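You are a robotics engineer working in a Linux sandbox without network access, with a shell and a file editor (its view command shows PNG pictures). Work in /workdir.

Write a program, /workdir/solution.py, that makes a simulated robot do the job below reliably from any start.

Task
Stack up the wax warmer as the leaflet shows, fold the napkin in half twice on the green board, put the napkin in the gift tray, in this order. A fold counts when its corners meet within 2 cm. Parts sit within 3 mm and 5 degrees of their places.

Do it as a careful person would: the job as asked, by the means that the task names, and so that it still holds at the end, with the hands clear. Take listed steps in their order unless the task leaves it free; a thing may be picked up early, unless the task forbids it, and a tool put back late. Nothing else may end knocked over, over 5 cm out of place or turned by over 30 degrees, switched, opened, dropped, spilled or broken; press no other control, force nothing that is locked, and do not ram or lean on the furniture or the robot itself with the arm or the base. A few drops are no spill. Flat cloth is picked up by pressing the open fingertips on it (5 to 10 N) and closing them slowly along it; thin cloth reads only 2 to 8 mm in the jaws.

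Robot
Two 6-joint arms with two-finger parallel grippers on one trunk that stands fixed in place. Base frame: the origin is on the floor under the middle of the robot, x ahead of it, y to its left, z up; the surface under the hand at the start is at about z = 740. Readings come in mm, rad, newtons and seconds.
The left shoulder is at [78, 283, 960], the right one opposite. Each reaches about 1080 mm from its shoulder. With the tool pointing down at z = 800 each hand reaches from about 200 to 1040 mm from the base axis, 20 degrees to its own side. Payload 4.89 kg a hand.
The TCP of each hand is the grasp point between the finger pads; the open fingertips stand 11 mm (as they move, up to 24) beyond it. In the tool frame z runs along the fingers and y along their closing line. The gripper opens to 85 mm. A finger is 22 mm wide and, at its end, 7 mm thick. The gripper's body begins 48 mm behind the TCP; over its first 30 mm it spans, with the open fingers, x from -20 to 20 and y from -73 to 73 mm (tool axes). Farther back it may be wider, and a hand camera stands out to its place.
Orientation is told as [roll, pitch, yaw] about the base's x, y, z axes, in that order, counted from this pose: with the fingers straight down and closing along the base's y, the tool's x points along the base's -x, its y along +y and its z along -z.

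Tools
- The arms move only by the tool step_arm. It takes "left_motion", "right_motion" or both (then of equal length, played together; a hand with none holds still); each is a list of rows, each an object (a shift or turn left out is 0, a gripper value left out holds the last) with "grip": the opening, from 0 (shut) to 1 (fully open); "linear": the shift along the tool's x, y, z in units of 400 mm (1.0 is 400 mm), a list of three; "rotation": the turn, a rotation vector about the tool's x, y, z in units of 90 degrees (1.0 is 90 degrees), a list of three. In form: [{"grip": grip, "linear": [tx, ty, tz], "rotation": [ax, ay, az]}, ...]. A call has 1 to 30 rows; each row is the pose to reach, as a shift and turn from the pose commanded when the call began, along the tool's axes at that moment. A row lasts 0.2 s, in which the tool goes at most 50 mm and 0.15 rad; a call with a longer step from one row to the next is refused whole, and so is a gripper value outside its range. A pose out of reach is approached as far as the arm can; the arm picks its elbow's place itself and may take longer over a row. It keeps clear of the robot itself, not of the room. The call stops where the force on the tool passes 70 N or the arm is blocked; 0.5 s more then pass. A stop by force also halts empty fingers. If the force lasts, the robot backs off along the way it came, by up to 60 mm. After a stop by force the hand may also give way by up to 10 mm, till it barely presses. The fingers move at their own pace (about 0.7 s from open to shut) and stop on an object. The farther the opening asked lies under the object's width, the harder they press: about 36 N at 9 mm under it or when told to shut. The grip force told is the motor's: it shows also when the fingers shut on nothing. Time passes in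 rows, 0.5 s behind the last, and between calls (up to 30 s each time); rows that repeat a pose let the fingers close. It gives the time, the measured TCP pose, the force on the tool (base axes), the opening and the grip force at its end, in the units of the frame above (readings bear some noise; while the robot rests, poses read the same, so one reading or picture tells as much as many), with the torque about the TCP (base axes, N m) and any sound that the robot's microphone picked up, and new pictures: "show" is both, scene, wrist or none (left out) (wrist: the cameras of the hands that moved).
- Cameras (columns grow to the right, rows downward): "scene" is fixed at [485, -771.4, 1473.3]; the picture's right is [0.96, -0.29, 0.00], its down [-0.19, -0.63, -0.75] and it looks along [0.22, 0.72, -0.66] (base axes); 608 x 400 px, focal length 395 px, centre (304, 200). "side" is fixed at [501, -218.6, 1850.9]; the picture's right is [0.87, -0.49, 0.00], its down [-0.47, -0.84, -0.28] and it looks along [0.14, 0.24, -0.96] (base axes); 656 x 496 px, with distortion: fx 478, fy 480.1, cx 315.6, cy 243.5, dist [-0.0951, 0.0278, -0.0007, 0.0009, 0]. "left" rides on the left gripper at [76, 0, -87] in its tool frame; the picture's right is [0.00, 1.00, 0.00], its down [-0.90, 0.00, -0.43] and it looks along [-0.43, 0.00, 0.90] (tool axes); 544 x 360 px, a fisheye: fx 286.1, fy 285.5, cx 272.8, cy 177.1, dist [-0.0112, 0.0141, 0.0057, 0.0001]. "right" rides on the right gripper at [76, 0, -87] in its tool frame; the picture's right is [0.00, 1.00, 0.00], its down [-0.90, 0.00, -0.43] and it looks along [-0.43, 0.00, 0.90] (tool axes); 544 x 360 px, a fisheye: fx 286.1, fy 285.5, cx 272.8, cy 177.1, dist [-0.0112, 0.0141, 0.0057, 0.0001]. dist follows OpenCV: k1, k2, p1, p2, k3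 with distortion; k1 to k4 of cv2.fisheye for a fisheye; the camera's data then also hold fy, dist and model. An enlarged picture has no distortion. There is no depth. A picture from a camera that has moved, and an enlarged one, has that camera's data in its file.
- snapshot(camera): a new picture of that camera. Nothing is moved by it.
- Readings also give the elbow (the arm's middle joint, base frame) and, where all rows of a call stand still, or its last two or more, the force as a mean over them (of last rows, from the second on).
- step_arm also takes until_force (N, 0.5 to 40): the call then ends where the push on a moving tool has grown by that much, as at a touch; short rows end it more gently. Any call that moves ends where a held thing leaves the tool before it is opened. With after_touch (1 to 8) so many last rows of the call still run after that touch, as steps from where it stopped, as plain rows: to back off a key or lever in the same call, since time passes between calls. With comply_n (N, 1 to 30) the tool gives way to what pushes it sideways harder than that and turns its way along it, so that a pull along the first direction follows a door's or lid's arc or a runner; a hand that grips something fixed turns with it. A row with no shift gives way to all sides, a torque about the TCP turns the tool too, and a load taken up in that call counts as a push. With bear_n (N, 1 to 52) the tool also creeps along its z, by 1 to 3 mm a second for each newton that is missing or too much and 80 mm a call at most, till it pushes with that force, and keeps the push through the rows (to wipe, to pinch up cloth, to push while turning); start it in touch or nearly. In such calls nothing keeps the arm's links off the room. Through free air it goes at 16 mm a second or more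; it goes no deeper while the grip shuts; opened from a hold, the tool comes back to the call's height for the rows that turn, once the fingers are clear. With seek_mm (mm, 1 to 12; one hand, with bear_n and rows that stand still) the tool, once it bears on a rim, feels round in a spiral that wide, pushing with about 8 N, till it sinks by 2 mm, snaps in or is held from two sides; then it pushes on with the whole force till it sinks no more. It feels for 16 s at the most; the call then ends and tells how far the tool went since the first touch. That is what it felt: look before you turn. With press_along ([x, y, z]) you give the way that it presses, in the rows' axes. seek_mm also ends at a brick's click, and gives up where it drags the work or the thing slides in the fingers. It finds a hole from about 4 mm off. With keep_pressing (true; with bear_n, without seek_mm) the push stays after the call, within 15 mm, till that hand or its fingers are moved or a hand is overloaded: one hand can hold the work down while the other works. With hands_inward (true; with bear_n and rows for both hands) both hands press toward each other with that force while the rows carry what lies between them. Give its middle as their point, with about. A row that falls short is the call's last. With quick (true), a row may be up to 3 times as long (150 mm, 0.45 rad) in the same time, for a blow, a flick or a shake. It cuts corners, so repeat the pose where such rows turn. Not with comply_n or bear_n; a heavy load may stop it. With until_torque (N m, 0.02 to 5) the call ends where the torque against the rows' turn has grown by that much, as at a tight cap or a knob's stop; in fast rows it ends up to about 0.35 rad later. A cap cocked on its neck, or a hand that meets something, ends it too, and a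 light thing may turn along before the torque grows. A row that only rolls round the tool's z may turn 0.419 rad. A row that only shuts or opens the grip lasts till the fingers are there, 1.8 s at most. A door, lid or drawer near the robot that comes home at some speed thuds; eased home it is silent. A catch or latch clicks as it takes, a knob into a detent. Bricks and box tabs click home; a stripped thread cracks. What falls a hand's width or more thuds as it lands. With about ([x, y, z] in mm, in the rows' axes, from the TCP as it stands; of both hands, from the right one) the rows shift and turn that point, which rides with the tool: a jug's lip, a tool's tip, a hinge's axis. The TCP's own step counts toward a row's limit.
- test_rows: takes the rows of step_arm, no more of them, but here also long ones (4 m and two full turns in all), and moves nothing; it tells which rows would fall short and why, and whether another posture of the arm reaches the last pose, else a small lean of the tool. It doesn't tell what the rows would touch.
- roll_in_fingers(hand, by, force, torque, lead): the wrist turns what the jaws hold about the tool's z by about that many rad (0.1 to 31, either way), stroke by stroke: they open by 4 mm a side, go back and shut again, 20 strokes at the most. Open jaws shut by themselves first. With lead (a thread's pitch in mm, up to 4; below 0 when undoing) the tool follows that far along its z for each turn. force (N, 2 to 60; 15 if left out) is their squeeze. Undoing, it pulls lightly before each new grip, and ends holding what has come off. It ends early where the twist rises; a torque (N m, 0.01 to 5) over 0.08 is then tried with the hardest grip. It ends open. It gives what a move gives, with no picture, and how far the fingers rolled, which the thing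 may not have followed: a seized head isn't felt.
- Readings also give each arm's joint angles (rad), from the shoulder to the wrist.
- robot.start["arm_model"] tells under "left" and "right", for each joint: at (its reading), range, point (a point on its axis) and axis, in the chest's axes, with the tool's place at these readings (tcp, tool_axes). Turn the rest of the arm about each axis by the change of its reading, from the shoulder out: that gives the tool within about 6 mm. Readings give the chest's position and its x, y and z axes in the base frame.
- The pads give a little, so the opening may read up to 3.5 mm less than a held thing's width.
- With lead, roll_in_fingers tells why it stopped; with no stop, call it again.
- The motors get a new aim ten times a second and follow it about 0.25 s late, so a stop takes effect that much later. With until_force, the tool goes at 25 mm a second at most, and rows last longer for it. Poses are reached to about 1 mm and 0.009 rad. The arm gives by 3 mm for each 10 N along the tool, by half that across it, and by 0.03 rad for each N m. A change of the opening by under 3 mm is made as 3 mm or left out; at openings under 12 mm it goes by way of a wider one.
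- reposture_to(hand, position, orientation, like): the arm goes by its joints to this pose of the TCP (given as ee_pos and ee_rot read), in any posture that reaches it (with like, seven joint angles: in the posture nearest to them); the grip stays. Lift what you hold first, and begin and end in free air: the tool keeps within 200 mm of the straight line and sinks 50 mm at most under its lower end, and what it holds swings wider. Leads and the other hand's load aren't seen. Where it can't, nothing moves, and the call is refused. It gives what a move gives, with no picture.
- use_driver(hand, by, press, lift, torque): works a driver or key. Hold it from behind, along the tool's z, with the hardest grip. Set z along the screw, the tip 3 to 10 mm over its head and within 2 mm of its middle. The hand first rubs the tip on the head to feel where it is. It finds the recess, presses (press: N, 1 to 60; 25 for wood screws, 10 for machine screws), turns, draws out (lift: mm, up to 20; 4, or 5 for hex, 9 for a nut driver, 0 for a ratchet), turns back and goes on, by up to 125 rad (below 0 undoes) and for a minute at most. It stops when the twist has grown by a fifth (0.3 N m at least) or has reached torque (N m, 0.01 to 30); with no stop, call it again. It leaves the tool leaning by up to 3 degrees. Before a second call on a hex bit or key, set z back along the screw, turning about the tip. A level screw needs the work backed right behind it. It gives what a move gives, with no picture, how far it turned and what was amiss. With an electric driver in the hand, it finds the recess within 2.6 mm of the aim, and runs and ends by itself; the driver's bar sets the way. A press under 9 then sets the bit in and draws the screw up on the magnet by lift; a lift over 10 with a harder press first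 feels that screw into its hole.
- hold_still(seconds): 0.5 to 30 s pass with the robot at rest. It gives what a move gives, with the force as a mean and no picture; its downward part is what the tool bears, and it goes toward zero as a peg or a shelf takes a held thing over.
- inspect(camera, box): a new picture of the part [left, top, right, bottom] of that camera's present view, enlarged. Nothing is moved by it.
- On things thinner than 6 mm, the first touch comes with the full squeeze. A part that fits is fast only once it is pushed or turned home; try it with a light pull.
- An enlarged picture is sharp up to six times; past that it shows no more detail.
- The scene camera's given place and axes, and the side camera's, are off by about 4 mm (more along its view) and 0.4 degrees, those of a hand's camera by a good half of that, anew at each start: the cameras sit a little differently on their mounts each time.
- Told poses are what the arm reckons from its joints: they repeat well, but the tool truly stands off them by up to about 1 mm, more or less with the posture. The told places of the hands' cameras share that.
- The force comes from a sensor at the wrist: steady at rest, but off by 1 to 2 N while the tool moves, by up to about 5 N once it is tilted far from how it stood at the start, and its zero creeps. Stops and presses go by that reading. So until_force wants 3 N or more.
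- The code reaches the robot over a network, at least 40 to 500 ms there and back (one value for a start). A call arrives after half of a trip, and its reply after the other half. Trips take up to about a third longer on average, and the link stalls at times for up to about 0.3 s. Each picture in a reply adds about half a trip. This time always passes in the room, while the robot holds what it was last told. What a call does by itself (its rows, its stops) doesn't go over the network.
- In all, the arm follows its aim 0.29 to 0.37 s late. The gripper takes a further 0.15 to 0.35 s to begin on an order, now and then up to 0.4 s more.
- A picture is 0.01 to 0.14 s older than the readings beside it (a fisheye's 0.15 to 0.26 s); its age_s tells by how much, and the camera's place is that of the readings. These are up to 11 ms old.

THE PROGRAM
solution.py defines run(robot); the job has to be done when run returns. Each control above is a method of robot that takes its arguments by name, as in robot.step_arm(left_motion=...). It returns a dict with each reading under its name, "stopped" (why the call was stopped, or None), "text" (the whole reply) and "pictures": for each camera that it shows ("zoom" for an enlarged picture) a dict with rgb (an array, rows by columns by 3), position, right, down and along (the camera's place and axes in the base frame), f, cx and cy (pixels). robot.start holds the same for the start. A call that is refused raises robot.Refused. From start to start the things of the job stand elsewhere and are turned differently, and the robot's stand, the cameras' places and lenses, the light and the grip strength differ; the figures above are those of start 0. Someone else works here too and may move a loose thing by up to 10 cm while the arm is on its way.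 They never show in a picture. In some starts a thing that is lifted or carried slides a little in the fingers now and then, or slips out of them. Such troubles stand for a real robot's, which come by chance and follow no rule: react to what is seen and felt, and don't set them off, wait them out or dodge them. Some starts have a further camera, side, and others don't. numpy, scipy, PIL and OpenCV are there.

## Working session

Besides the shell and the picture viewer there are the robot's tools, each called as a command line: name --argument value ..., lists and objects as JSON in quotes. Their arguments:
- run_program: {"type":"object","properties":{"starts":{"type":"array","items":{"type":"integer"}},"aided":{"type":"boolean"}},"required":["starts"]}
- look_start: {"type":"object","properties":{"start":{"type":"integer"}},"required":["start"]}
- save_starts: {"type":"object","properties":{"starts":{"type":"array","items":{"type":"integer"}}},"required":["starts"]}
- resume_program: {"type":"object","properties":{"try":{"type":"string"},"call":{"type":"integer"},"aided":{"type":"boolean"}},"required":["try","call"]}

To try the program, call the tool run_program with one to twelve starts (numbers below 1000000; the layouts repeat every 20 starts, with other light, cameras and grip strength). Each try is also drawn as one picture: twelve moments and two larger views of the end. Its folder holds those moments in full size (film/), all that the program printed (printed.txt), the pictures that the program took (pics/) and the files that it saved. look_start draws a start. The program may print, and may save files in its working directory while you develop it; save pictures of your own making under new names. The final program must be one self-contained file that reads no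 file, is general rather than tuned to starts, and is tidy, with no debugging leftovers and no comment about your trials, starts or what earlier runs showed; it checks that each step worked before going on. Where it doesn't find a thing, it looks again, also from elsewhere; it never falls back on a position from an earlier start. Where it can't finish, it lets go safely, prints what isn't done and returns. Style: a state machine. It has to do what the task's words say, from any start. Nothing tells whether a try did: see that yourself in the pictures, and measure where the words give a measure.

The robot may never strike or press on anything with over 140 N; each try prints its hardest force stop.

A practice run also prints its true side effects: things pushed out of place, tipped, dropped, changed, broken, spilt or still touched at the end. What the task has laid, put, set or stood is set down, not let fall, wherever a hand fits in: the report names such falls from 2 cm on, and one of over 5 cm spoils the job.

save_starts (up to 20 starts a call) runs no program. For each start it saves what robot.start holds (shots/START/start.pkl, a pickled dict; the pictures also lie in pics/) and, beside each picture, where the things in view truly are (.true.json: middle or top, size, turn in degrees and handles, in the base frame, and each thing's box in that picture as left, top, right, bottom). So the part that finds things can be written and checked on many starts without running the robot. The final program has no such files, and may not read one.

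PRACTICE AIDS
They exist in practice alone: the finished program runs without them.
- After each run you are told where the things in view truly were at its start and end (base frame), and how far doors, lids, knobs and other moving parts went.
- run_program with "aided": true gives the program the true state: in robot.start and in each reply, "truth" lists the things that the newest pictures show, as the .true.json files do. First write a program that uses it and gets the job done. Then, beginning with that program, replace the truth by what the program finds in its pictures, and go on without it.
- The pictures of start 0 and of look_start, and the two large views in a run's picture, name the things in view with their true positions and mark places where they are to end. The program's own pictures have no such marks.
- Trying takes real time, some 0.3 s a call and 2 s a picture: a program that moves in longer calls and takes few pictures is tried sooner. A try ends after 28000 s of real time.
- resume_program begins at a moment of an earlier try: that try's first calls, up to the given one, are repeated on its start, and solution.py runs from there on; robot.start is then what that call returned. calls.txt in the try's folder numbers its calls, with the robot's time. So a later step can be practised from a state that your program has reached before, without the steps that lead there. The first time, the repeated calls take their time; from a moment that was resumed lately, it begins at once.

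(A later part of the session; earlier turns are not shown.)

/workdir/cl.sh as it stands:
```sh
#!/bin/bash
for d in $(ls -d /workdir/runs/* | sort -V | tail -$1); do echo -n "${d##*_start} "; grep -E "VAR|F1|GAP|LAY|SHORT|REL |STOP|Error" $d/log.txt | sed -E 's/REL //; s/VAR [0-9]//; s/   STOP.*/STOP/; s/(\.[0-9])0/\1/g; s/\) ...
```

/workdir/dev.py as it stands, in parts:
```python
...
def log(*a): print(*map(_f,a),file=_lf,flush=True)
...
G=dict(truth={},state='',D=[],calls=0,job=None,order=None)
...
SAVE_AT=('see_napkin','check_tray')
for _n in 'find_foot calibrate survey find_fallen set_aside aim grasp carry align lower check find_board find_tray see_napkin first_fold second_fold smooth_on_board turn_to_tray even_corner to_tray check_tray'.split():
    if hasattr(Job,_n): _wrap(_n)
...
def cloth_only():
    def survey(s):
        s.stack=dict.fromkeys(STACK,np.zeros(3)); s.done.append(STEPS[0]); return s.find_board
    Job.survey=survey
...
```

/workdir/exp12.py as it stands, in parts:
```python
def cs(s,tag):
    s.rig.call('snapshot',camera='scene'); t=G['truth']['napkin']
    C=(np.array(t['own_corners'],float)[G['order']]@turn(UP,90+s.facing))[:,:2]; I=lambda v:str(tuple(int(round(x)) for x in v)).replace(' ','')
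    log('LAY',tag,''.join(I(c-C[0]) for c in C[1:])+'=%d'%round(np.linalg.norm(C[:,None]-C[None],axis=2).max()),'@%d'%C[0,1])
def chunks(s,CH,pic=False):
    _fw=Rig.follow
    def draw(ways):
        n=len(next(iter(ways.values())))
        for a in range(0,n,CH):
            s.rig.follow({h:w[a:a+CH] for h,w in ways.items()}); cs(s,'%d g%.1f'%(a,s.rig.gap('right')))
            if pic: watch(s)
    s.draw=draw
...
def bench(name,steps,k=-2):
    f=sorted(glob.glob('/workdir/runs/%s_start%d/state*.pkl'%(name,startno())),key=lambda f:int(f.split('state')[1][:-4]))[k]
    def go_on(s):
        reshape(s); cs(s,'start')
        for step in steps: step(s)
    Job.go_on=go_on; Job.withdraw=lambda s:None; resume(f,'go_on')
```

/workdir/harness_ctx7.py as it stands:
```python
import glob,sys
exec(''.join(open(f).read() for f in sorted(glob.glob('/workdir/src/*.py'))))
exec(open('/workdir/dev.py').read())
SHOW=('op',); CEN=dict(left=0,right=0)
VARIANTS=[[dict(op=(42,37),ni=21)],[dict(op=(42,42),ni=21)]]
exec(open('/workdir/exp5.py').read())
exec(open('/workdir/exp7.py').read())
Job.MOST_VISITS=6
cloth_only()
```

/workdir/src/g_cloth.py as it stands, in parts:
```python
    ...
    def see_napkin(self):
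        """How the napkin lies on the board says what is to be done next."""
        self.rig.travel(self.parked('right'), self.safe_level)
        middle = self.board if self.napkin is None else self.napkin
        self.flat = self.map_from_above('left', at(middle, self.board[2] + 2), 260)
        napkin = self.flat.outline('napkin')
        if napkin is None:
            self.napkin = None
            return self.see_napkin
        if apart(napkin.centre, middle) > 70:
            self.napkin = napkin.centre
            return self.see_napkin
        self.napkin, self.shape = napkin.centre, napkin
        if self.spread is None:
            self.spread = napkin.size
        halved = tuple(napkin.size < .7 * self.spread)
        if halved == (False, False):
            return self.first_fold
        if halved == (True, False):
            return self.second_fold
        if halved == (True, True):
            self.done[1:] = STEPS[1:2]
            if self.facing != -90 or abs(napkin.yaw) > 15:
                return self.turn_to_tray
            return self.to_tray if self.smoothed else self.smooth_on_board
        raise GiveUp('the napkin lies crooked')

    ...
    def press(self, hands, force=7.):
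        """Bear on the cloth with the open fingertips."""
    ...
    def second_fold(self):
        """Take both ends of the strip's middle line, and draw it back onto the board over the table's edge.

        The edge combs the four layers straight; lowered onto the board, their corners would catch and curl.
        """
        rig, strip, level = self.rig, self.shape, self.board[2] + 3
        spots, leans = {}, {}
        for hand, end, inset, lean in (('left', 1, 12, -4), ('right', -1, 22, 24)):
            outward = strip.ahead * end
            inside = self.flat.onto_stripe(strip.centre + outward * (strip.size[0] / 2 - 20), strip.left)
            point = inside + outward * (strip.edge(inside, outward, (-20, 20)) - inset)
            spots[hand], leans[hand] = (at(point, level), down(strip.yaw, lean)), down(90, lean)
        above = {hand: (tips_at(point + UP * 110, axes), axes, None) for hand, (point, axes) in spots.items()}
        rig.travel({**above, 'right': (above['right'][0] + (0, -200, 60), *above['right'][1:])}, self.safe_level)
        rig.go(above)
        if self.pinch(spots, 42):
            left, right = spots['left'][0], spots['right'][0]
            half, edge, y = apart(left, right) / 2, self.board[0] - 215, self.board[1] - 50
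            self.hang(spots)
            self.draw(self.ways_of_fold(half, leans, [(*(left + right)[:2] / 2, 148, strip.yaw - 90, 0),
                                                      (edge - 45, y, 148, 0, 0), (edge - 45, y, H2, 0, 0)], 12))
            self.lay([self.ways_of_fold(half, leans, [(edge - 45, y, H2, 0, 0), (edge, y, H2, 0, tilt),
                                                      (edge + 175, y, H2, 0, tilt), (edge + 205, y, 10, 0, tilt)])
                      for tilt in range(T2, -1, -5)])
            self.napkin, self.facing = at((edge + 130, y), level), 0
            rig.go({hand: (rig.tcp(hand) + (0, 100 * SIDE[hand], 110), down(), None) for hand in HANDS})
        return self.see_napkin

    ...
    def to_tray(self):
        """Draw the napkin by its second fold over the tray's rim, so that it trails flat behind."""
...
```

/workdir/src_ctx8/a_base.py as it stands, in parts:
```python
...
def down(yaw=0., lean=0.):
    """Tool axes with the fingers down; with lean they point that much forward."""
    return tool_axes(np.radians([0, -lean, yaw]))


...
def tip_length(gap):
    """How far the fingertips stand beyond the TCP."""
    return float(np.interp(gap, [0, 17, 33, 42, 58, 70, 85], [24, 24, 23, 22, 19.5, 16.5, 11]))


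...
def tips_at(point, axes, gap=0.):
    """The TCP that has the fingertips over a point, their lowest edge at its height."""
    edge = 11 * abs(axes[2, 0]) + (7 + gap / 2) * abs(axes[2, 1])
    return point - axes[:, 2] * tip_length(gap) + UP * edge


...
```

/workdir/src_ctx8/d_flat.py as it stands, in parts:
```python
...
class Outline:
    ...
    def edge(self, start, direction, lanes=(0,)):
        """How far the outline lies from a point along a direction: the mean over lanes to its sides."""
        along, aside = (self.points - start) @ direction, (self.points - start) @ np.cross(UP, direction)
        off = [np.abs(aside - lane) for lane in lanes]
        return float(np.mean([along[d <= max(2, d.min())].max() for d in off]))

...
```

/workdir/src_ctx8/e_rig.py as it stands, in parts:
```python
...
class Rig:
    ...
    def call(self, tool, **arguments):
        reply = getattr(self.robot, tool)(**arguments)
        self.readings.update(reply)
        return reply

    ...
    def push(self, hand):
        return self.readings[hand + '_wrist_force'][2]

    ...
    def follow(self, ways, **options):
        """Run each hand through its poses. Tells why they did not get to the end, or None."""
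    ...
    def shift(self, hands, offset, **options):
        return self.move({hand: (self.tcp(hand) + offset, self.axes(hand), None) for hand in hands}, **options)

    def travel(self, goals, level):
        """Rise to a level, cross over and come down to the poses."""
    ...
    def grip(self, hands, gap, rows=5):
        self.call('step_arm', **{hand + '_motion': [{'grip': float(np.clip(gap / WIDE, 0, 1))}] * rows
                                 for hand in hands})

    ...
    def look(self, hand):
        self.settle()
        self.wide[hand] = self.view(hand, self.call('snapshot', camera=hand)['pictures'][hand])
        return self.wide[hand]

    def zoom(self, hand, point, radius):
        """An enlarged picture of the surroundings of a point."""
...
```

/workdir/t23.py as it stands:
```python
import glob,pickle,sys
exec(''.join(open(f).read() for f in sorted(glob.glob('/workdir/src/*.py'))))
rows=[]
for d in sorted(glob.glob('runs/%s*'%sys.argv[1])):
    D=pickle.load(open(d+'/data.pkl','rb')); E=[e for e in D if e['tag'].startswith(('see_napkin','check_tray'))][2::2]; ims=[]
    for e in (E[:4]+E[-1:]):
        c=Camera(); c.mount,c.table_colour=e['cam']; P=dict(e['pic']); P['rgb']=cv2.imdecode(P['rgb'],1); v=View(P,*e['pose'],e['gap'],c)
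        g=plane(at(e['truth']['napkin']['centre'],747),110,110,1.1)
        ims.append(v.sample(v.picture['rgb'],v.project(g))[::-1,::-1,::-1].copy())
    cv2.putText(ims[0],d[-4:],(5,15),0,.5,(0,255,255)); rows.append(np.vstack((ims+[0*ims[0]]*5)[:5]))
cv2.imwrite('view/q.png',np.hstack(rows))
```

```bash
cd /workdir; grep -n "shift\b\|2\.3" src_ctx6/g_cloth.py src_ctx8/g_cloth.py exp3.py cloth.py harness_ctx7.py | grep -v "rig.shift" | cut -c1-220; for r in $(ls runs | cut -c1-3 | uniq); do v=$(grep -h "^F1" runs/${r}_*/log.txt 2>/dev/null | head -5 | sed 's/F1 //; s/ //g' | tr '\n' ' '); [ -n "$v" ] && echo "$r $v"; done | cut -c1-110
```

```text
src_ctx8/g_cloth.py:135:        middles = {hand: middles[hand] + napkin.ahead * shift for hand, shift in zip(HANDS, (2.3, .5))}
cloth.py:16:def pinch(g,G,Rs,op=40,F=7,z=ZB,shift=None,end=0,**kw):
cloth.py:23:    Q=ends(g,G); sh=np.zeros(3) if shift is None else shift
cloth.py:121:    g.move(h,G[h]+up*130,Rs[h]); G=pinch(g,G,Rs,op=op,shift=-d*op/2); log('GAP3',g.rd['right_finger_gap']); rel(g,'pinch3',ex,order)
017 [-2.3.][-5.2.] [-3.4.][-6.3.] [-16.8.][-7.8.] [4.2.][-5.2.] 
018 [-2.4.][-3.3.] [-2.3.][-6.3.] [-13.20.][21.22.] [-3.5.][-3.4.] [-4.4.][-7.3.] 
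020 [-2.4.][-3.3.] 
021 [-12.4.][-9.3.] [-8.6.][-7.3.] [-13.3.][-6.2.] [-14.3.][-7.1.] 
022 [-6.3.][2.3.] [-6.3.][-2.2.] [-6.4.][-3.3.] [-4.4.][0.4.] [-4.2.][1.3.] 
023 [3.3.][6.4.] [-6.4.][-3.2.] [-7.4.][-2.2.] [-6.5.][-2.2.] [-7.1.][4.1.] 
024 [-4.2.][0.3.] [-4.3.][1.3.] [-4.3.][1.4.] [-6.3.][1.2.] [-4.3.][0.4.] 
025 [-4.4.][-4.3.] [-5.3.][-1.3.] [-3.3.][0.4.] [-4.4.][1.3.] [-4.3.][0.4.] 
026 (-4,3)(-1,3) (-5,4)(0,3) 
030 (-5,4)(0,3) (-6,4)(0,3) (-6,4)(0,3) (-6,4)(0,3) 
032 (-7,2)(0,3) (-6,2)(0,3) (-5,3)(-1,3) (-5,3)(-4,2) (-4,3)(0,3) 
039 (-2,1)(-8,3) (-6,1)(-9,4) (-7,2)(1,3) (26,16)(2,17) (2,4)(-1,5) 
040 (-2,3)(-3,5) (-5,2)(-10,4) (1,3)(1,4) (-7,2)(1,2) (-4,2)(-1,3) 
042 (-5,2)(-1,3) (-5,3)(-1,3) (-4,3)(-1,3) (-8,2)(0,2) (-5,3)(-1,3) 
043 (-3,2)(-1,2) (-5,2)(0,2) (-6,3)(0,2) (-5,3)(-1,3) (-5,3)(0,3) 
044 (-8,2)(-1,1) 
045 (-8,2)(-1,1) 
046 (-4,2)(-1,2) (-4,3)(-2,4) (-4,2)(0,3) (-6,3)(1,2) (-5,2)(0,4) 
055 (-4,3)(-1,3) (-9,4)(0,2) (-5,2)(0,3) (-5,3)(0,2) (-4,2)(0,3) 
064 (-6,3)(0,3) (-5,4)(-1,1) 
069 (-6,3)(0,3) (-7,2)(0,3) (-5,2)(-2,3) (-6,3)(-4,3) (-9,2)(0,3) 
072 (-5,3)(-1,3) (-5,3)(-2,3) (-8,3)(0,3) (-5,3)(1,3) (-5,3)(-2,2) 
074 (-5,3)(-1,3) (-5,3)(-1,3) (-6,3)(0,3) (-6,3)(-3,2) (-4,2)(1,3) 
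075 (-5,2)(0,3) (-9,2)(-1,2) (-92,-37)(-60,-48) (-88,-36)(-59,-49) (-88,-31)(-62,-49) 
```

```bash
cd /workdir; sed -n 1,40p exp3.py | cut -c1-240; cat harness_ctx7.py | cut -c1-200
```

```text
V_=startno()//20%len(VARIANTS)
P=dict(par=1,tilt=30,run=190,last=10,op=42,ci=12,ei=19,roll=1,sop=30,th=50,depth=22,t1=30,rlow=2,rrun=22,rin=11,dy=(4.5,4.5),b=(4.5,.5))
P.update(VARIANTS[V_]); log('VAR',V_,VARIANTS[V_])
def peek(s,tag):
    s.rig.call('snapshot',camera='scene'); t=G['truth']['napkin']; rel(tag)
def first_fold(self):
    napkin, level, par = self.shape, self.board[2] + 1, P['par']
    middles = {hand: at(napkin.corner(1, SIDE[hand]) + napkin.corner(-1, SIDE[hand]), 2 * level) / 2 for hand in HANDS}
    across = unit(middles['left'] - middles['right'])
    for h,b in zip(HANDS,P['b']): middles[h]=middles[h]+napkin.ahead*b
    spots = {hand: (middle + across * SIDE[hand] * (napkin.edge(middle, across * SIDE[hand]) - 17), down(heading(across))) for hand, middle in middles.items()}
    self.rig.travel({hand: (tips_at(point + UP * 130, axes), axes, None) for hand, (point, axes) in spots.items()}, self.safe_level)
    if self.pinch(spots, 40):
        half = apart(spots['left'][0], spots['right'][0]) / 2
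        x=np.clip(480, self.board[0] - 180, self.board[0] - 100) if par>0 else np.clip(510, self.board[0] - 150, self.board[0] - 70)+150
        middle = at((x, self.board[1] - 15), level)
        starts = {hand: (middle + LEFT * SIDE[hand] * half, down(90)) for hand in HANDS}
        self.hang_and_lay(spots, [self.laying_ways(starts, AHEAD * 150*par, tilt, 7) for tilt in range(P['t1'], -1, -5)])
        self.napkin = middle + AHEAD * 85*par
    return self.see_napkin
def second_fold(self):
    rig, strip, level = self.rig, self.shape, self.board[2] + 3
    spots = {}
    fi,ni=(P['ci'],P['ei']) if P['par']>0 else (P['ei'],P['ci'])
    for hand, end, inset, lean in (('right', 1, fi, -4), ('left', -1, ni, 24)):
        outward = strip.ahead * end
        inside = self.flat.onto_stripe(strip.centre + outward * (strip.size[0] / 2 - 20), strip.left)
        point = inside + outward * (strip.edge(inside, outward, (-20, 20)) - inset)
        spots[hand] = (at(point+strip.left*P['dy'][end<0], level), down(strip.yaw, lean))
    above = {hand: (tips_at(point + UP * 110, axes), axes, None) for hand, (point, axes) in spots.items()}
    rig.travel({**above, 'left': (above['left'][0] + LEFT * 200 + UP * 60, *above['left'][1:])}, self.safe_level)
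    rig.go(above)
    if self.pinch(spots, P['op']):
        half = apart(spots['left'][0], spots['right'][0]) / 2
        fold_y = self.tray.centre[1]+250
        choices = []
        for x in np.linspace(np.clip(self.tray.centre[0], self.board[0] - 85, self.board[0] + 85), self.board[0] - 85, 12):
            starts = {'right': (at((x + half, fold_y + P['run']), level - 2), down(0, -4)), 'left': (at((x - half, fold_y + P['run']), level - 2), down(0, 24))}
            choices.append(self.laying_ways(starts, LEFT * -P['run'],P['tilt'],P['last']))
        self.hang_and_lay(spots, choices)
import glob,sys
exec(''.join(open(f).read() for f in sorted(glob.glob('/workdir/src/*.py'))))
exec(open('/workdir/dev.py').read())
SHOW=('op',); CEN=dict(left=0,right=0)
VARIANTS=[[dict(op=(42,37),ni=21)],[dict(op=(42,42),ni=21)]]
exec(open('/workdir/exp5.py').read())
exec(open('/workdir/exp7.py').read())
Job.MOST_VISITS=6
cloth_only()
```

```bash
cd /workdir; cat > exp13.py <<'E'
def f1(s,tag):
    s.rig.call('snapshot',camera='scene'); C=np.array(G['truth']['napkin']['own_corners'],float)[G['order']][:,:2]; I=lambda v:str(tuple(int(round(x)) for x in v)).replace(' ','')
    log('LAY',tag,I(C[1]-C[0])+I(C[3]-C[2]),'@%d'%C[0,0])
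def roll(s,x0,x1,h0,h1,lane=80,gap=0):
    rig,strip=s.rig,s.shape; axes=down(strip.yaw); P={}
    for h in HANDS:
        c=strip.centre+strip.left*lane*SIDE[h]; P[h]=at(c+strip.ahead*strip.edge(c,strip.ahead,(-6,0,6)),s.board[2])
    pose=lambda h,x,z:(tips_at(P[h]+strip.ahead*x+UP*z,axes,gap),axes,gap)
    if rig.tcp('left')[2]>s.safe_level-10: rig.travel({h:pose(h,x0,100) for h in HANDS},s.safe_level)
    rig.go({h:pose(h,x0,25) for h in HANDS},dwell=1)
    way=[(x0,z) for z in np.linspace(25,h0,5)]+[(x0,h0)]+list(zip(np.linspace(x0,x1,6),np.linspace(h0,h1,6)))+[(x1,h1)]*2
    rig.follow({h:[pose(h,*p) for p in way] for h in HANDS}); f1(s,'down F%.1f'%rig.push('left'))
    rig.shift(HANDS,UP*40,step=8); f1(s,'%s'%((x0,x1,h0,h1),))
def trial(s):
    f1(s,'start')
    for a in ((-24,-12,8,8),(-24,-12,6,6),(-24,-12,4,4),(-24,-10,3,3),(-24,-8,2,2)): roll(s,*a)
E
cat > solution.py <<'E'
import glob,sys
exec(''.join(open(f).read() for f in sorted(glob.glob('/workdir/src/*.py'))))
exec(open('/workdir/dev.py').read()); exec(open('/workdir/exp12.py').read()); exec(open('/workdir/exp13.py').read())
H2=20; T2=30
bench('075',[trial],1)
E
```

```text
(no output)
```

resume_program --try "075_start1122" --call 76 --aided true

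```text
start 1122: the program ran to its end; ended at 180 s after 40 calls; force stops 0; side effects: none; picture: runs/076_start1122/film.png
truly, at the start (base frame, mm): warmer foot middle [743.0, 181.0, 750.0], turned 16.0 degrees; tealight cup middle [598.0, 156.0, 749.0], turned 165.0 degrees; tealight middle [848.0, 404.0, 756.0], turned -18.0 degrees; warmer sleeve middle [710.0, 287.0, 775.0], turned -91.0 degrees; copper collar middle [896.0, 222.0, 749.0], turned 101.0 degrees; melting dish middle [928.0, 312.0, 750.0], turned 38.0 degrees; wax tart middle [628.0, 260.0, 748.0], turned 148.0 degrees; pierced dome middle [624.0, 411.0, 760.0], turned 13.0 degrees; napkin middle [749.0, -82.0, 744.0], its own corners [[588.0, 46.0, 745.0], [619.0, -233.0, 745.0], [902.0, -206.0, 745.0], [870.0, 74.0, 745.0]], 100% lying open; green board top [760.0, -70.0, 744.0], turned -90.0 degrees; gift tray top [684.0, -377.0, 745.0], turned -92.0 degrees; gift tray middle [684.0, -377.0, 751.0], turned -92.0 degrees
truly, at the end (base frame, mm): warmer foot middle [743.0, 181.0, 750.0], turned 16.0 degrees; tealight cup middle [598.0, 156.0, 749.0], turned 165.0 degrees; tealight middle [848.0, 404.0, 756.0], turned -18.0 degrees; warmer sleeve middle [710.0, 287.0, 775.0], turned -91.0 degrees; copper collar middle [896.0, 222.0, 749.0], turned 101.0 degrees; melting dish middle [928.0, 312.0, 750.0], turned 38.0 degrees; wax tart middle [628.0, 260.0, 748.0], turned 148.0 degrees; pierced dome middle [624.0, 411.0, 760.0], turned 13.0 degrees; napkin middle [705.0, -83.0, 746.0], its own corners [[639.0, 62.0, 746.0], [647.0, -219.0, 746.0], [638.0, -226.0, 746.0], [626.0, 55.0, 745.0]], 57% lying open; green board top [760.0, -70.0, 744.0], turned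 -90.0 degrees; gift tray top [684.0, -377.0, 745.0], turned -92.0 degrees; gift tray middle [684.0, -377.0, 751.0], turned -92.0 degrees; warmer leaflet middle [1106.0, 159.0, 873.0], turned -90.0 degrees
Done: stack the wax warmer
NOT DONE: fold the napkin twice
NOT DONE: put the napkin in the gift tray
```

```bash
cd /workdir; ./cl.sh 1 900
```

```text
1122    SHORT left (741.9,40.1,913.8)(742.4,38.7,934.6)|LAY start (2,5)(-282,6)(-279,6)=284 @-612|LAY start (-5,2)(0,3) @612|LAY down F0.2 (-3,3)(1,3) @621|LAY (-24, -12, 8, 8)(-4,4)(2,3) @621|LAY down F0.1 (7,5)(5,6) @622|LAY (-24, -12, 6, 6)(11,7)(5,7) @622|LAY down F0.1 (10,5)(10,6) @622|LAY (-24, -12, 4, 4)(10,5)(9,6) @622|LAY down F0.3 (11,6)(9,6) @621|LAY (-24, -10, 3, 3)(11,6)(9,6) @621|LAY down F0.6 (13,7)(9,7) @626|LAY (-24, -8, 2, 2)(13,7)(9,7) @626|
```

```bash
cd /workdir; python3 - <<'E'
s=open('src/g_cloth.py').read()
s=s.replace("""        if halved == (True, False):
            return self.second_fold
""","""        if halved == (True, False):
            return self.second_fold if self.smoothed else self.smooth_strip
""")
s=s.replace('''    def second_fold(self):
''','''    def smooth_strip(self):
        """Roll the springy fold forward under the shut fingers, which draws the upper layer back a little."""
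        rig, strip, axes = self.rig, self.shape, down(self.shape.yaw)
        lanes = {hand: strip.centre + strip.left * SIDE[hand] * 80 for hand in HANDS}
        fold = {hand: at(lane + strip.ahead * strip.edge(lane, strip.ahead, (-6, 0, 6)), self.board[2])
                for hand, lane in lanes.items()}

        def pose(hand, forward, height):
            return tips_at(fold[hand] + strip.ahead * forward + UP * height, axes), axes, 0

        rig.travel({hand: pose(hand, -24, 100) for hand in HANDS}, self.safe_level)
        for start, end, height in ROLLS:
            rig.go({hand: pose(hand, start, 25) for hand in HANDS}, dwell=1)
            way = [*((start, z) for z in np.linspace(25, height, 5)), *((x, height) for x in np.linspace(start, end, 6))]
            rig.follow({hand: [pose(hand, *point) for point in (*way, way[-1], way[-1])] for hand in HANDS})
            rig.shift(HANDS, UP * 30, step=8)
        rig.grip(HANDS, WIDE)
        self.smoothed = True
        return self.see_napkin

    def second_fold(self):
''')
s=s.replace("(('left', 1, 12, -4), ('right', -1, 22, 24))","(('left', 1, FI, -4), ('right', -1, NI, 24))")
s=s.replace("self.napkin, self.facing = at((edge + 130, y), level), 0","self.napkin, self.facing, self.smoothed = at((edge + 130, y), level), 0, False")
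open('src/g_cloth.py','w').write(s)
s=open('dev.py').read()
s=s.replace("first_fold second_fold","first_fold smooth_strip second_fold")
open('dev.py','w').write(s)
E
cat > solution.py <<'E'
import glob,sys
exec(''.join(open(f).read() for f in sorted(glob.glob('/workdir/src/*.py'))))
exec(open('/workdir/dev.py').read())
H2=20; T2=30; FI=12; NI=30; ROLLS=((-24,-12,6),(-24,-12,4))
Job.MOST_VISITS=5; cloth_only()
E
```

```text
(no output)
```

run_program --starts '[1122,1123,1124,1129,1130]' --aided true

```text
start 1122: the program ran to its end; ended at 377 s after 200 calls; force stops 0; side effects: none; picture: runs/077_start1122/film.png
truly, at the start (base frame, mm): warmer foot middle [743.0, 181.0, 750.0], turned 16.0 degrees; tealight cup middle [598.0, 156.0, 749.0], turned 165.0 degrees; tealight middle [848.0, 404.0, 756.0], turned -18.0 degrees; warmer sleeve middle [710.0, 287.0, 775.0], turned -91.0 degrees; copper collar middle [896.0, 222.0, 749.0], turned 101.0 degrees; melting dish middle [928.0, 312.0, 750.0], turned 38.0 degrees; wax tart middle [628.0, 260.0, 748.0], turned 148.0 degrees; pierced dome middle [624.0, 411.0, 760.0], turned 13.0 degrees; napkin middle [749.0, -82.0, 744.0], its own corners [[588.0, 46.0, 745.0], [619.0, -233.0, 745.0], [902.0, -206.0, 745.0], [870.0, 74.0, 745.0]], 100% lying open; green board top [760.0, -70.0, 744.0], turned -90.0 degrees; gift tray top [684.0, -377.0, 745.0], turned -92.0 degrees; gift tray middle [684.0, -377.0, 751.0], turned -92.0 degrees
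truly, at the end (base frame, mm): warmer foot middle [743.0, 181.0, 750.0], turned 16.0 degrees; tealight cup middle [598.0, 156.0, 749.0], turned 165.0 degrees; tealight middle [848.0, 404.0, 756.0], turned -18.0 degrees; warmer sleeve middle [710.0, 287.0, 775.0], turned -91.0 degrees; copper collar middle [896.0, 222.0, 749.0], turned 101.0 degrees; melting dish middle [928.0, 312.0, 750.0], turned 38.0 degrees; wax tart middle [628.0, 260.0, 748.0], turned 148.0 degrees; pierced dome middle [624.0, 411.0, 760.0], turned 13.0 degrees; napkin middle [686.0, -372.0, 749.0], its own corners [[612.0, -317.0, 746.0], [624.0, -300.0, 746.0], [624.0, -290.0, 746.0], [629.0, -304.0, 748.0]], 28% lying open; green board top [760.0, -70.0, 744.0], turned -90.0 degrees; gift tray top [684.0, -377.0, 745.0], turned -92.0 degrees; gift tray middle [684.0, -377.0, 751.0], turned -92.0 degrees
Done: stack the wax warmer
Done: fold the napkin twice
Done: put the napkin in the gift tray

start 1123: the program ran to its end; ended at 502 s after 259 calls; force stops 0; side effects: none; picture: runs/077_start1123/film.png
truly, at the start (base frame, mm): warmer foot middle [571.0, 376.0, 750.0], turned 90.0 degrees; tealight cup middle [702.0, 510.0, 749.0], turned -157.0 degrees; tealight middle [561.0, 591.0, 756.0], turned 104.0 degrees; warmer sleeve middle [860.0, 506.0, 775.0], turned -115.0 degrees; copper collar middle [678.0, 359.0, 749.0], turned -174.0 degrees; melting dish middle [797.0, 358.0, 750.0], turned -168.0 degrees; wax tart middle [631.0, 508.0, 748.0], turned -3.0 degrees; pierced dome middle [765.0, 609.0, 760.0], turned 167.0 degrees; napkin middle [693.0, 104.0, 744.0], its own corners [[541.0, 243.0, 745.0], [553.0, -38.0, 745.0], [837.0, -30.0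, 745.0], [824.0, 251.0, 745.0]], 100% lying open; green board top [710.0, 80.0, 744.0], turned -90.0 degrees; gift tray top [722.0, -231.0, 745.0], turned -90.0 degrees; gift tray middle [722.0, -231.0, 751.0], turned -90.0 degrees; wax tablet middle [705.0, 820.0, 789.0], turned -82.0 degrees; folded class t-shirt middle [752.0, 827.0, 771.0], turned -89.0 degrees; folded class t-shirt middle [744.0, 819.0, 750.0], turned -91.0 degrees
truly, at the end (base frame, mm): warmer foot middle [571.0, 376.0, 750.0], turned 90.0 degrees; tealight cup middle [702.0, 510.0, 749.0], turned -157.0 degrees; tealight middle [561.0, 591.0, 756.0], turned 104.0 degrees; warmer sleeve middle [860.0, 506.0, 775.0], turned -115.0 degrees; copper collar middle [678.0, 359.0, 749.0], turned -174.0 degrees; melting dish middle [797.0, 358.0, 750.0], turned -168.0 degrees; wax tart middle [631.0, 508.0, 748.0], turned -3.0 degrees; pierced dome middle [765.0, 609.0, 760.0], turned 167.0 degrees; napkin middle [726.0, 80.0, 747.0], its own corners [[683.0, 161.0, 747.0], [665.0, 137.0, 745.0], [668.0, 160.0, 745.0], [660.0, 157.0, 745.0]], 29% lying open; green board top [710.0, 80.0, 744.0], turned -90.0 degrees; gift tray top [722.0, -231.0, 745.0], turned -90.0 degrees; gift tray middle [722.0, -231.0, 751.0], turned -90.0 degrees
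Stopped: no success in the step "see napkin".
Done: stack the wax warmer
Done: fold the napkin twice
NOT DONE: put the napkin in the gift tray

start 1124: the program ran to its end; ended at 405 s after 200 calls; force stops 0; side effects: none; picture: runs/077_start1124/film.png
truly, at the start (base frame, mm): warmer foot middle [710.0, 198.0, 750.0], turned -101.0 degrees; tealight cup middle [586.0, 279.0, 749.0], turned 157.0 degrees; tealight middle [853.0, 237.0, 756.0], turned 144.0 degrees; warmer sleeve middle [808.0, 434.0, 775.0], turned -10.0 degrees; copper collar middle [771.0, 308.0, 749.0], turned -12.0 degrees; melting dish middle [863.0, 341.0, 750.0], turned 36.0 degrees; wax tart middle [526.0, 217.0, 748.0], turned 88.0 degrees; pierced dome middle [598.0, 404.0, 760.0], turned 116.0 degrees; napkin middle [735.0, -79.0, 744.0], its own corners [[593.0, 70.0, 745.0], [585.0, -211.0, 745.0], [869.0, -223.0, 745.0], [876.0, 58.0, 745.0]], 100% lying open; green board top [710.0, -70.0, 744.0], turned -90.0 degrees; gift tray top [743.0, -371.0, 745.0], turned -91.0 degrees; warmer leaflet middle [1050.0, 100.0, 873.0], turned -85.0 degrees; gift tray middle [743.0, -371.0, 751.0], turned -91.0 degrees; wax tablet middle [705.0, 670.0, 789.0], turned -82.0 degrees; folded class t-shirt middle [752.0, 677.0, 771.0], turned -89.0 degrees; folded class t-shirt middle [744.0, 669.0, 750.0], turned -91.0 degrees
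truly, at the end (base frame, mm): warmer foot middle [710.0, 198.0, 750.0], turned -101.0 degrees; tealight cup middle [586.0, 279.0, 749.0], turned 157.0 degrees; tealight middle [853.0, 237.0, 756.0], turned 144.0 degrees; warmer sleeve middle [808.0, 434.0, 775.0], turned -10.0 degrees; copper collar middle [771.0, 308.0, 749.0], turned -12.0 degrees; melting dish middle [863.0, 341.0, 750.0], turned 36.0 degrees; wax tart middle [526.0, 217.0, 748.0], turned 88.0 degrees; pierced dome middle [598.0, 404.0, 760.0], turned 116.0 degrees; napkin middle [740.0, -371.0, 749.0], its own corners [[672.0, -309.0, 748.0], [682.0, -297.0, 746.0], [678.0, -286.0, 746.0], [685.0, -300.0, 748.0]], 28% lying open; green board top [710.0, -70.0, 744.0], turned -90.0 degrees; gift tray top [743.0, -371.0, 745.0], turned -91.0 degrees; gift tray middle [743.0, -371.0, 751.0], turned -91.0 degrees; wax tablet middle [705.0, 670.0, 789.0], turned -82.0 degrees; folded class t-shirt middle [752.0, 677.0, 771.0], turned -89.0 degrees; folded class t-shirt middle [744.0, 669.0, 750.0], turned -91.0 degrees
Done: stack the wax warmer
Done: fold the napkin twice
Done: put the napkin in the gift tray

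start 1129: the program ran to its end; ended at 415 s after 201 calls; force stops 0; side effects: none; picture: runs/077_start1129/film.png
truly, at the start (base frame, mm): warmer foot middle [758.0, 332.0, 750.0], turned -146.0 degrees; tealight cup middle [597.0, 308.0, 749.0], turned -103.0 degrees; tealight middle [688.0, 456.0, 756.0], turned -16.0 degrees; warmer sleeve middle [624.0, 563.0, 775.0], turned -122.0 degrees; copper collar middle [879.0, 326.0, 749.0], turned 35.0 degrees; melting dish middle [921.0, 452.0, 750.0], turned -92.0 degrees; wax tart middle [628.0, 374.0, 748.0], turned 143.0 degrees; pierced dome middle [803.0, 498.0, 760.0], turned 72.0 degrees; napkin middle [762.0, 63.0, 744.0], its own corners [[623.0, 215.0, 745.0], [610.0, -66.0, 745.0], [893.0, -84.0, 745.0], [906.0, 197.0, 745.0]], 100% lying open; green board top [760.0, 80.0, 744.0], turned -90.0 degrees; gift tray top [696.0, -245.0, 745.0], turned -94.0 degrees; gift tray middle [696.0, -245.0, 751.0], turned -94.0 degrees
truly, at the end (base frame, mm): warmer foot middle [758.0, 331.0, 750.0], turned -146.0 degrees; tealight cup middle [597.0, 308.0, 749.0], turned -103.0 degrees; tealight middle [688.0, 456.0, 756.0], turned -16.0 degrees; warmer sleeve middle [624.0, 563.0, 775.0], turned -122.0 degrees; copper collar middle [879.0, 326.0, 749.0], turned 35.0 degrees; melting dish middle [921.0, 452.0, 750.0], turned -92.0 degrees; wax tart middle [628.0, 374.0, 748.0], turned 143.0 degrees; pierced dome middle [803.0, 498.0, 760.0], turned 72.0 degrees; napkin middle [701.0, -235.0, 749.0], its own corners [[614.0, -184.0, 746.0], [654.0, -168.0, 746.0], [661.0, -148.0, 755.0], [650.0, -148.0, 757.0]], 30% lying open; green board top [760.0, 80.0, 744.0], turned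 -90.0 degrees; gift tray top [696.0, -245.0, 745.0], turned -94.0 degrees; gift tray middle [696.0, -245.0, 751.0], turned -94.0 degrees
Done: stack the wax warmer
Done: fold the napkin twice
Done: put the napkin in the gift tray

start 1130: the program ran to its end; ended at 546 s after 315 calls; force stops 0; side effects: none; picture: runs/077_start1130/film.png
truly, at the start (base frame, mm): warmer foot middle [633.0, 242.0, 750.0], turned 112.0 degrees; tealight cup middle [524.0, 439.0, 749.0], turned -129.0 degrees; tealight middle [470.0, 275.0, 756.0], turned 38.0 degrees; warmer sleeve middle [775.0, 291.0, 775.0], turned -74.0 degrees; copper collar middle [683.0, 357.0, 749.0], turned -85.0 degrees; melting dish middle [802.0, 190.0, 750.0], turned 80.0 degrees; wax tart middle [647.0, 528.0, 748.0], turned 32.0 degrees; pierced dome middle [782.0, 395.0, 760.0], turned -149.0 degrees; napkin middle [598.0, -9.0, 744.0], its own corners [[453.0, 138.0, 745.0], [451.0, -144.0, 745.0], [735.0, -151.0, 745.0], [736.0, 131.0, 745.0]], 100% lying open; green board top [610.0, -20.0, 744.0], turned -90.0 degrees; gift tray top [586.0, -322.0, 745.0], turned -87.0 degrees; gift tray middle [586.0, -322.0, 751.0], turned -87.0 degrees
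truly, at the end (base frame, mm): warmer foot middle [571.0, 239.0, 750.0], turned 113.0 degrees; tealight cup middle [524.0, 439.0, 749.0], turned -129.0 degrees; tealight middle [470.0, 275.0, 756.0], turned 38.0 degrees; warmer sleeve middle [775.0, 291.0, 775.0], turned -74.0 degrees; copper collar middle [683.0, 357.0, 749.0], turned -85.0 degrees; melting dish middle [802.0, 190.0, 750.0], turned 80.0 degrees; wax tart middle [647.0, 528.0, 748.0], turned 32.0 degrees; pierced dome middle [782.0, 395.0, 760.0], turned -149.0 degrees; napkin middle [595.0, -13.0, 747.0], its own corners [[529.0, 62.0, 747.0], [533.0, 55.0, 745.0], [540.0, 61.0, 745.0], [536.0, 62.0, 746.0]], 28% lying open; green board top [610.0, -20.0, 744.0], turned -90.0 degrees; gift tray top [586.0, -322.0, 745.0], turned -87.0 degrees; gift tray middle [586.0, -322.0, 751.0], turned -87.0 degrees; wax tablet middle [605.0, 720.0, 789.0], turned -82.0 degrees; folded class t-shirt middle [652.0, 727.0, 771.0], turned -89.0 degrees; folded class t-shirt middle [644.0, 719.0, 750.0], turned -91.0 degrees
Stopped: no success in the step "see napkin".
Done: stack the wax warmer
Done: fold the napkin twice
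NOT DONE: put the napkin in the gift tray
```

```bash
cd /workdir; sed -i 's/F1|GAP|LAY|SHORT|REL /F1|GAP|LAY|REL /' cl.sh; ./cl.sh 5 400
```

```text
1122 g1.9 1.9|F1 (-7,3)(1,3)|F1 (1,5)(2,4)|g2.5 5.6|(-11,0)(5,0)(5,-11)=19 @-626|(-11,-1)(5,1)(6,-10)=19 @-19|(-8,0)(-6,6)(-6,-4)=10 @-24|g1.9|x (-9,-3)(-7,6)(-6,-5)=11 @-16|che (-17,-13)(-5,14)(-5,4)=30 @-304|
1123 g2.0 2.0|F1 (-4,2)(-1,2)|F1 (7,6)(2,5)|g6.4 4.0|(19,12)(20,0)(18,-23)=35 @-573|(16,14)(19,1)(19,-21)=35 @118|(19,11)(13,2)(13,-21)=33 @116|g0.0|x (20,10)(13,1)(13,-22)=33 @139|(20,11)(13,2)(13,-21)=33 @138|(23,11)(10,2)(9,-21)=35 @136|g0.0|x (23,10)(10,2)(9,-21)=34 @159|(23,10)(10,1)(9,-22)=35 @159|
1124 g2.1 2.1|F1 (-5,3)(-2,4)|F1 (2,4)(3,3)|g6.8 2.9|(-8,-1)(-9,0)(-3,-14)=15 @-574|(-9,-2)(-9,-1)(-1,-14)=15 @-20|(-6,0)(-16,3)(-11,-10)=16 @-23|g2.1|x (-7,-2)(-16,3)(-11,-9)=16 @-17|che (-13,-9)(-7,14)(-3,3)=24 @-300|
1129 g1.9 1.9|F1 (-5,3)(-1,3)|F1 (4,4)(3,5)|g5.1 2.4|(-3,3)(17,-2)(16,-22)=31 @-626|(-3,3)(17,-1)(18,-21)=32 @123|(2,-5)(11,-1)(9,-20)=22 @122|g1.6|x (-2,-9)(11,0)(9,-20)=22 @132|che (-36,-36)(11,0)(4,-20)=59 @-148|
1130 g2.1 2.1|F1 (-6,3)(-1,2)|F1 (-3,3)(1,2)|g3.9 6.3|(-12,-5)(6,-2)(0,-12)=18 @-473|(-11,-5)(7,-2)(0,-11)=18 @29|(-7,-1)(5,-1)(-3,-9)=12 @29|g0.3|x (-7,-2)(5,-1)(-2,-9)=12 @43|(-7,-2)(5,-1)(-2,-9)=12 @43|(-7,-1)(5,-2)(-3,-8)=12 @44|g0.3|x (-6,-1)(5,-1)(-2,-8)=11 @62|(-6,-1)(5,-1)(-2,-8)=11 @62|
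```

```bash
cd /workdir; ls runs/077_start1129/*.pkl runs/077_start1122/*.pkl; cat > solution.py <<'E'
import glob,sys
exec(''.join(open(f).read() for f in sorted(glob.glob('/workdir/src/*.py'))))
exec(open('/workdir/dev.py').read()); exec(open('/workdir/exp12.py').read())
def carry(s):
    chunks(s,6,True); s.to_tray(); cs(s,'off')
bench('077',[carry])
E
python3 t23.py 077
```

```text
runs/077_start1122/data.pkl
runs/077_start1122/state122.pkl
runs/077_start1122/state139.pkl
runs/077_start1122/state160.pkl
runs/077_start1122/state189.pkl
runs/077_start1122/state54.pkl
runs/077_start1122/state76.pkl
runs/077_start1122/state94.pkl
runs/077_start1129/data.pkl
runs/077_start1129/state123.pkl
runs/077_start1129/state140.pkl
runs/077_start1129/state161.pkl
runs/077_start1129/state190.pkl
runs/077_start1129/state54.pkl
runs/077_start1129/state76.pkl
runs/077_start1129/state94.pkl
```

View /workdir/view/q.png

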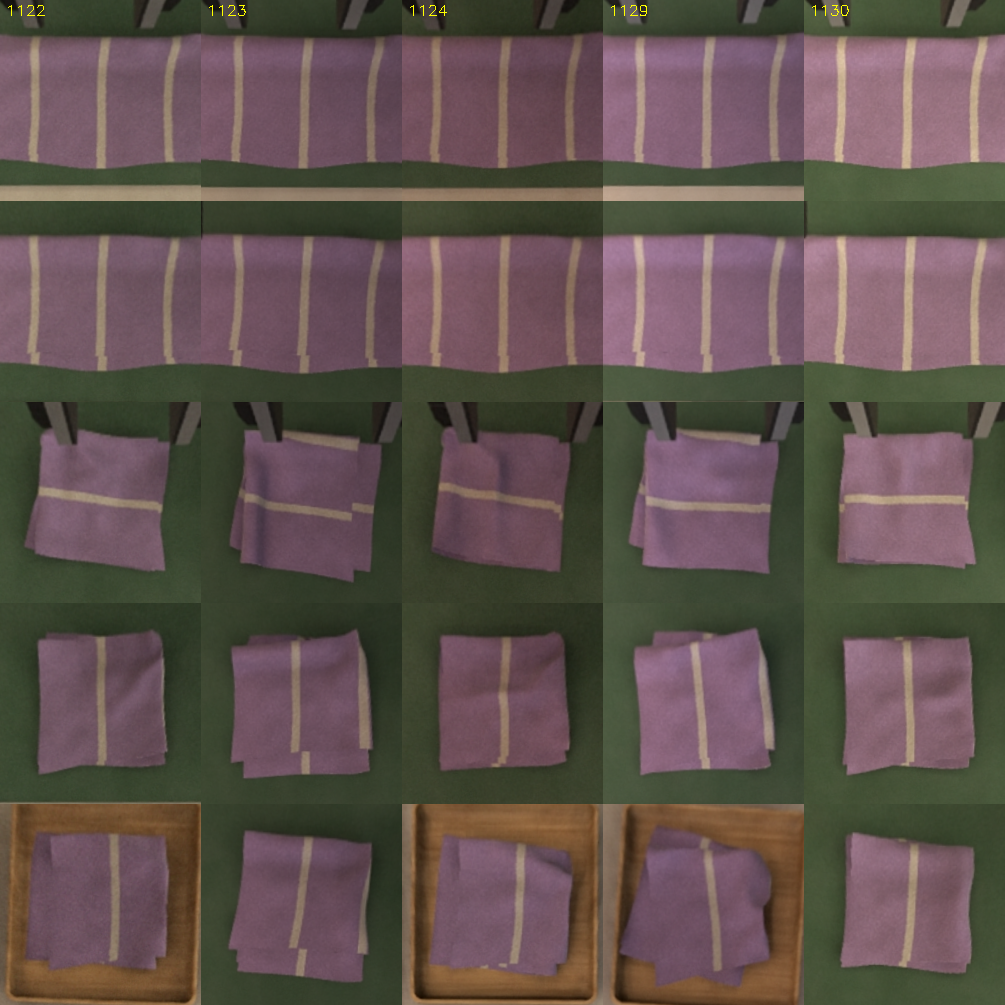

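resume_program --try "077_start1122" --call 160 --aided true

```text
start 1122: the program ran to its end; ended at 386 s after 61 calls; force stops 0; side effects: none; picture: runs/078_start1122/film.png
truly, at the start (base frame, mm): warmer foot middle [743.0, 181.0, 750.0], turned 16.0 degrees; tealight cup middle [598.0, 156.0, 749.0], turned 165.0 degrees; tealight middle [848.0, 404.0, 756.0], turned -18.0 degrees; warmer sleeve middle [710.0, 287.0, 775.0], turned -91.0 degrees; copper collar middle [896.0, 222.0, 749.0], turned 101.0 degrees; melting dish middle [928.0, 312.0, 750.0], turned 38.0 degrees; wax tart middle [628.0, 260.0, 748.0], turned 148.0 degrees; pierced dome middle [624.0, 411.0, 760.0], turned 13.0 degrees; napkin middle [749.0, -82.0, 744.0], its own corners [[588.0, 46.0, 745.0], [619.0, -233.0, 745.0], [902.0, -206.0, 745.0], [870.0, 74.0, 745.0]], 100% lying open; green board top [760.0, -70.0, 744.0], turned -90.0 degrees; gift tray top [684.0, -377.0, 745.0], turned -92.0 degrees; gift tray middle [684.0, -377.0, 751.0], turned -92.0 degrees
truly, at the end (base frame, mm): warmer foot middle [743.0, 181.0, 750.0], turned 16.0 degrees; tealight cup middle [598.0, 156.0, 749.0], turned 165.0 degrees; tealight middle [848.0, 404.0, 756.0], turned -18.0 degrees; warmer sleeve middle [710.0, 287.0, 775.0], turned -91.0 degrees; copper collar middle [896.0, 222.0, 749.0], turned 101.0 degrees; melting dish middle [928.0, 312.0, 750.0], turned 38.0 degrees; wax tart middle [628.0, 260.0, 748.0], turned 148.0 degrees; pierced dome middle [624.0, 411.0, 760.0], turned 13.0 degrees; napkin middle [686.0, -372.0, 749.0], its own corners [[612.0, -315.0, 746.0], [624.0, -299.0, 746.0], [623.0, -290.0, 746.0], [626.0, -306.0, 748.0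]], 28% lying open; green board top [760.0, -70.0, 744.0], turned -90.0 degrees; gift tray top [684.0, -377.0, 745.0], turned -92.0 degrees; gift tray middle [684.0, -377.0, 751.0], turned -92.0 degrees
Done: stack the wax warmer
Done: fold the napkin twice
NOT DONE: put the napkin in the gift tray
```

```bash
cd /workdir; ./cl.sh 1 900; d=$(ls -d runs/* | sort -V | tail -1); ls $d/pics | grep -c zoom.png; cat mont.py
```

```text
1122 LAY start (-8,0)(-6,6)(-6,-4)=10 @-24|g1.9|x (-9,-3)(-7,5)(-6,-5)=10 @-14|LAY 0 g1.9 (-10,-8)(-6,9)(-6,-1)=17 @-79|LAY 6 g1.9 (-10,-8)(-6,9)(-6,-1)=17 @-135|LAY 12 g1.9 (-11,-8)(-5,13)(-4,3)=22 @-190|LAY 18 g1.9 (-14,-7)(-4,14)(-4,5)=23 @-240|LAY 24 g1.9 (-14,-9)(-3,14)(-3,7)=25 @-294|LAY 30 g1.9 (-13,-9)(-3,16)(-2,7)=27 @-306|LAY off (-14,-9)(-3,16)(-2,7)=27 @-306|
6
import sys,cv2,numpy as np,os
def mont(files,out,cols=3,w=540,labels=None):
    ims=[]
    for i,f in enumerate(files):
        im=cv2.imread(f) if isinstance(f,str) else f
        k=w/im.shape[1]; im=cv2.resize(im,None,fx=k,fy=k,interpolation=cv2.INTER_AREA if k<1 else cv2.INTER_CUBIC)
        lab=labels[i] if labels else (os.path.basename(f)[:-4] if isinstance(f,str) else str(i))
        cv2.putText(im,lab,(3,16),0,0.55,(0,255,255),1); ims.append(im[:,:w])
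    rows=[]
    for i in range(0,len(ims),cols):
        r=ims[i:i+cols]; h=max(x.shape[0] for x in r)
        c=np.zeros((h,w*cols,3),np.uint8)
        for j,x in enumerate(r): c[:x.shape[0],j*w:j*w+x.shape[1]]=x
        rows.append(c)
    cv2.imwrite(out,np.vstack(rows))
if __name__=='__main__':
    mont(sys.argv[4:],sys.argv[1],int(sys.argv[2]),int(sys.argv[3]))
```

```bash
cd /workdir; d=$(ls -d runs/* | sort -V | tail -1); echo $d; python3 mont.py view/a.png 3 330 $d/pics/*zoom.png
```

```text
runs/078_start1122
```

View /workdir/view/a.png

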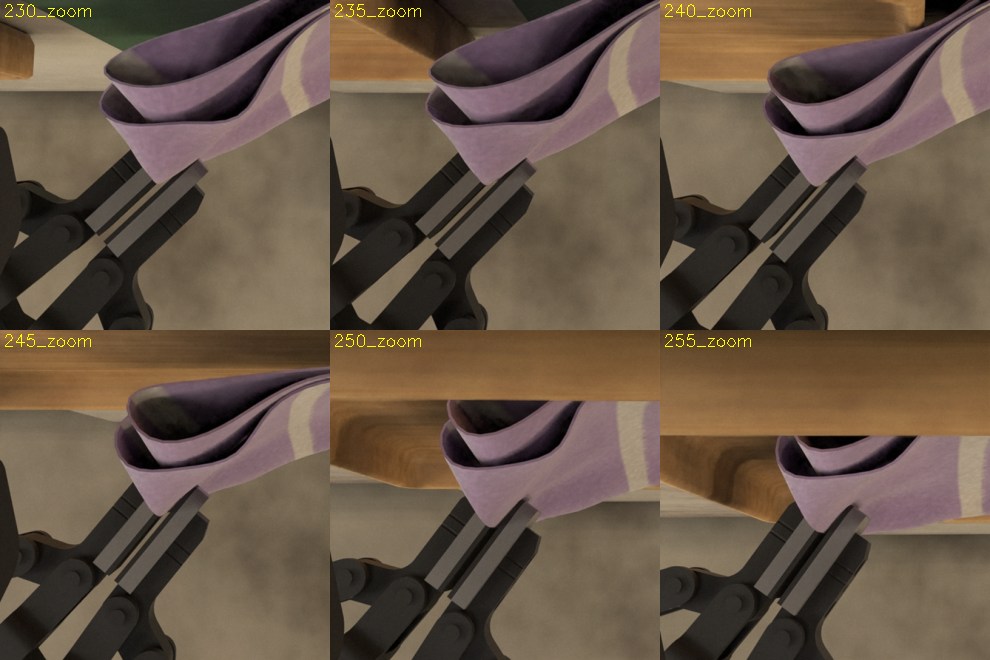

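```bash
cd /workdir; cat >> exp13.py <<'E'
def absc(s,tag):
    s.rig.call('snapshot',camera='scene'); C=np.array(G['truth']['napkin']['own_corners'],float)[G['order']]; I=lambda v:str(tuple(int(round(x)) for x in v)).replace(' ','')
    G.setdefault('C0',C); D=C-G['C0']
    log('LAY',tag,'FL',I(D[0,:2]),'FR',I(D[2,:2]),'f1',I(C[1]-C[0])+I(C[3]-C[2]),'g%.1f,%.1f'%(s.rig.gap('left'),s.rig.gap('right')))
def slow_pinch(s,spots,opening):
    rig=s.rig; absc(s,'0')
    for height in (45, 6):
        rig.go({hand: (tips_at(point + UP * height, axes), axes, opening) for hand, (point, axes) in spots.items()},dwell=2)
    s.press(spots); absc(s,'press'); g0=opening
    for gaps in ((38,34,30,26,26),(22,18,14,14),(10,7,7,7),(0,0,0,0,0,0)):
        rig.follow({hand: [(rig.tcp(hand) - rig.axes(hand)[:, 2] * (tip_length(gap) - tip_length(g0)), rig.axes(hand), gap) for gap in gaps] for hand in spots}); g0=gaps[-1]; absc(s,'c%d'%g0)
        for h in HANDS:
            if h not in rig.wide: rig.look(h)
        rig.zoom('right',spots['right'][0]+UP*8,40)
    return True
def hang_logged(s,spots):
    for height, step in ((15,5),(40, 6), (146, 12)):
        s.rig.go({hand: (tips_at(point + UP * height, axes), axes, None) for hand, (point, axes) in spots.items()}, step=step); absc(s,'h%d'%height); s.rig.zoom('right',spots['right'][0]+UP*(height),40)
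def fold2(s): s.second_fold(); cs(s,'laid')
E
cat > solution.py <<'E'
import glob,sys
exec(''.join(open(f).read() for f in sorted(glob.glob('/workdir/src/*.py'))))
exec(open('/workdir/dev.py').read()); exec(open('/workdir/exp12.py').read()); exec(open('/workdir/exp13.py').read())
H2=20; T2=30; FI=12; NI=24
Job.pinch=slow_pinch; Job.hang=hang_logged
bench('075',[fold2],1)
E
```

```text
(no output)
```

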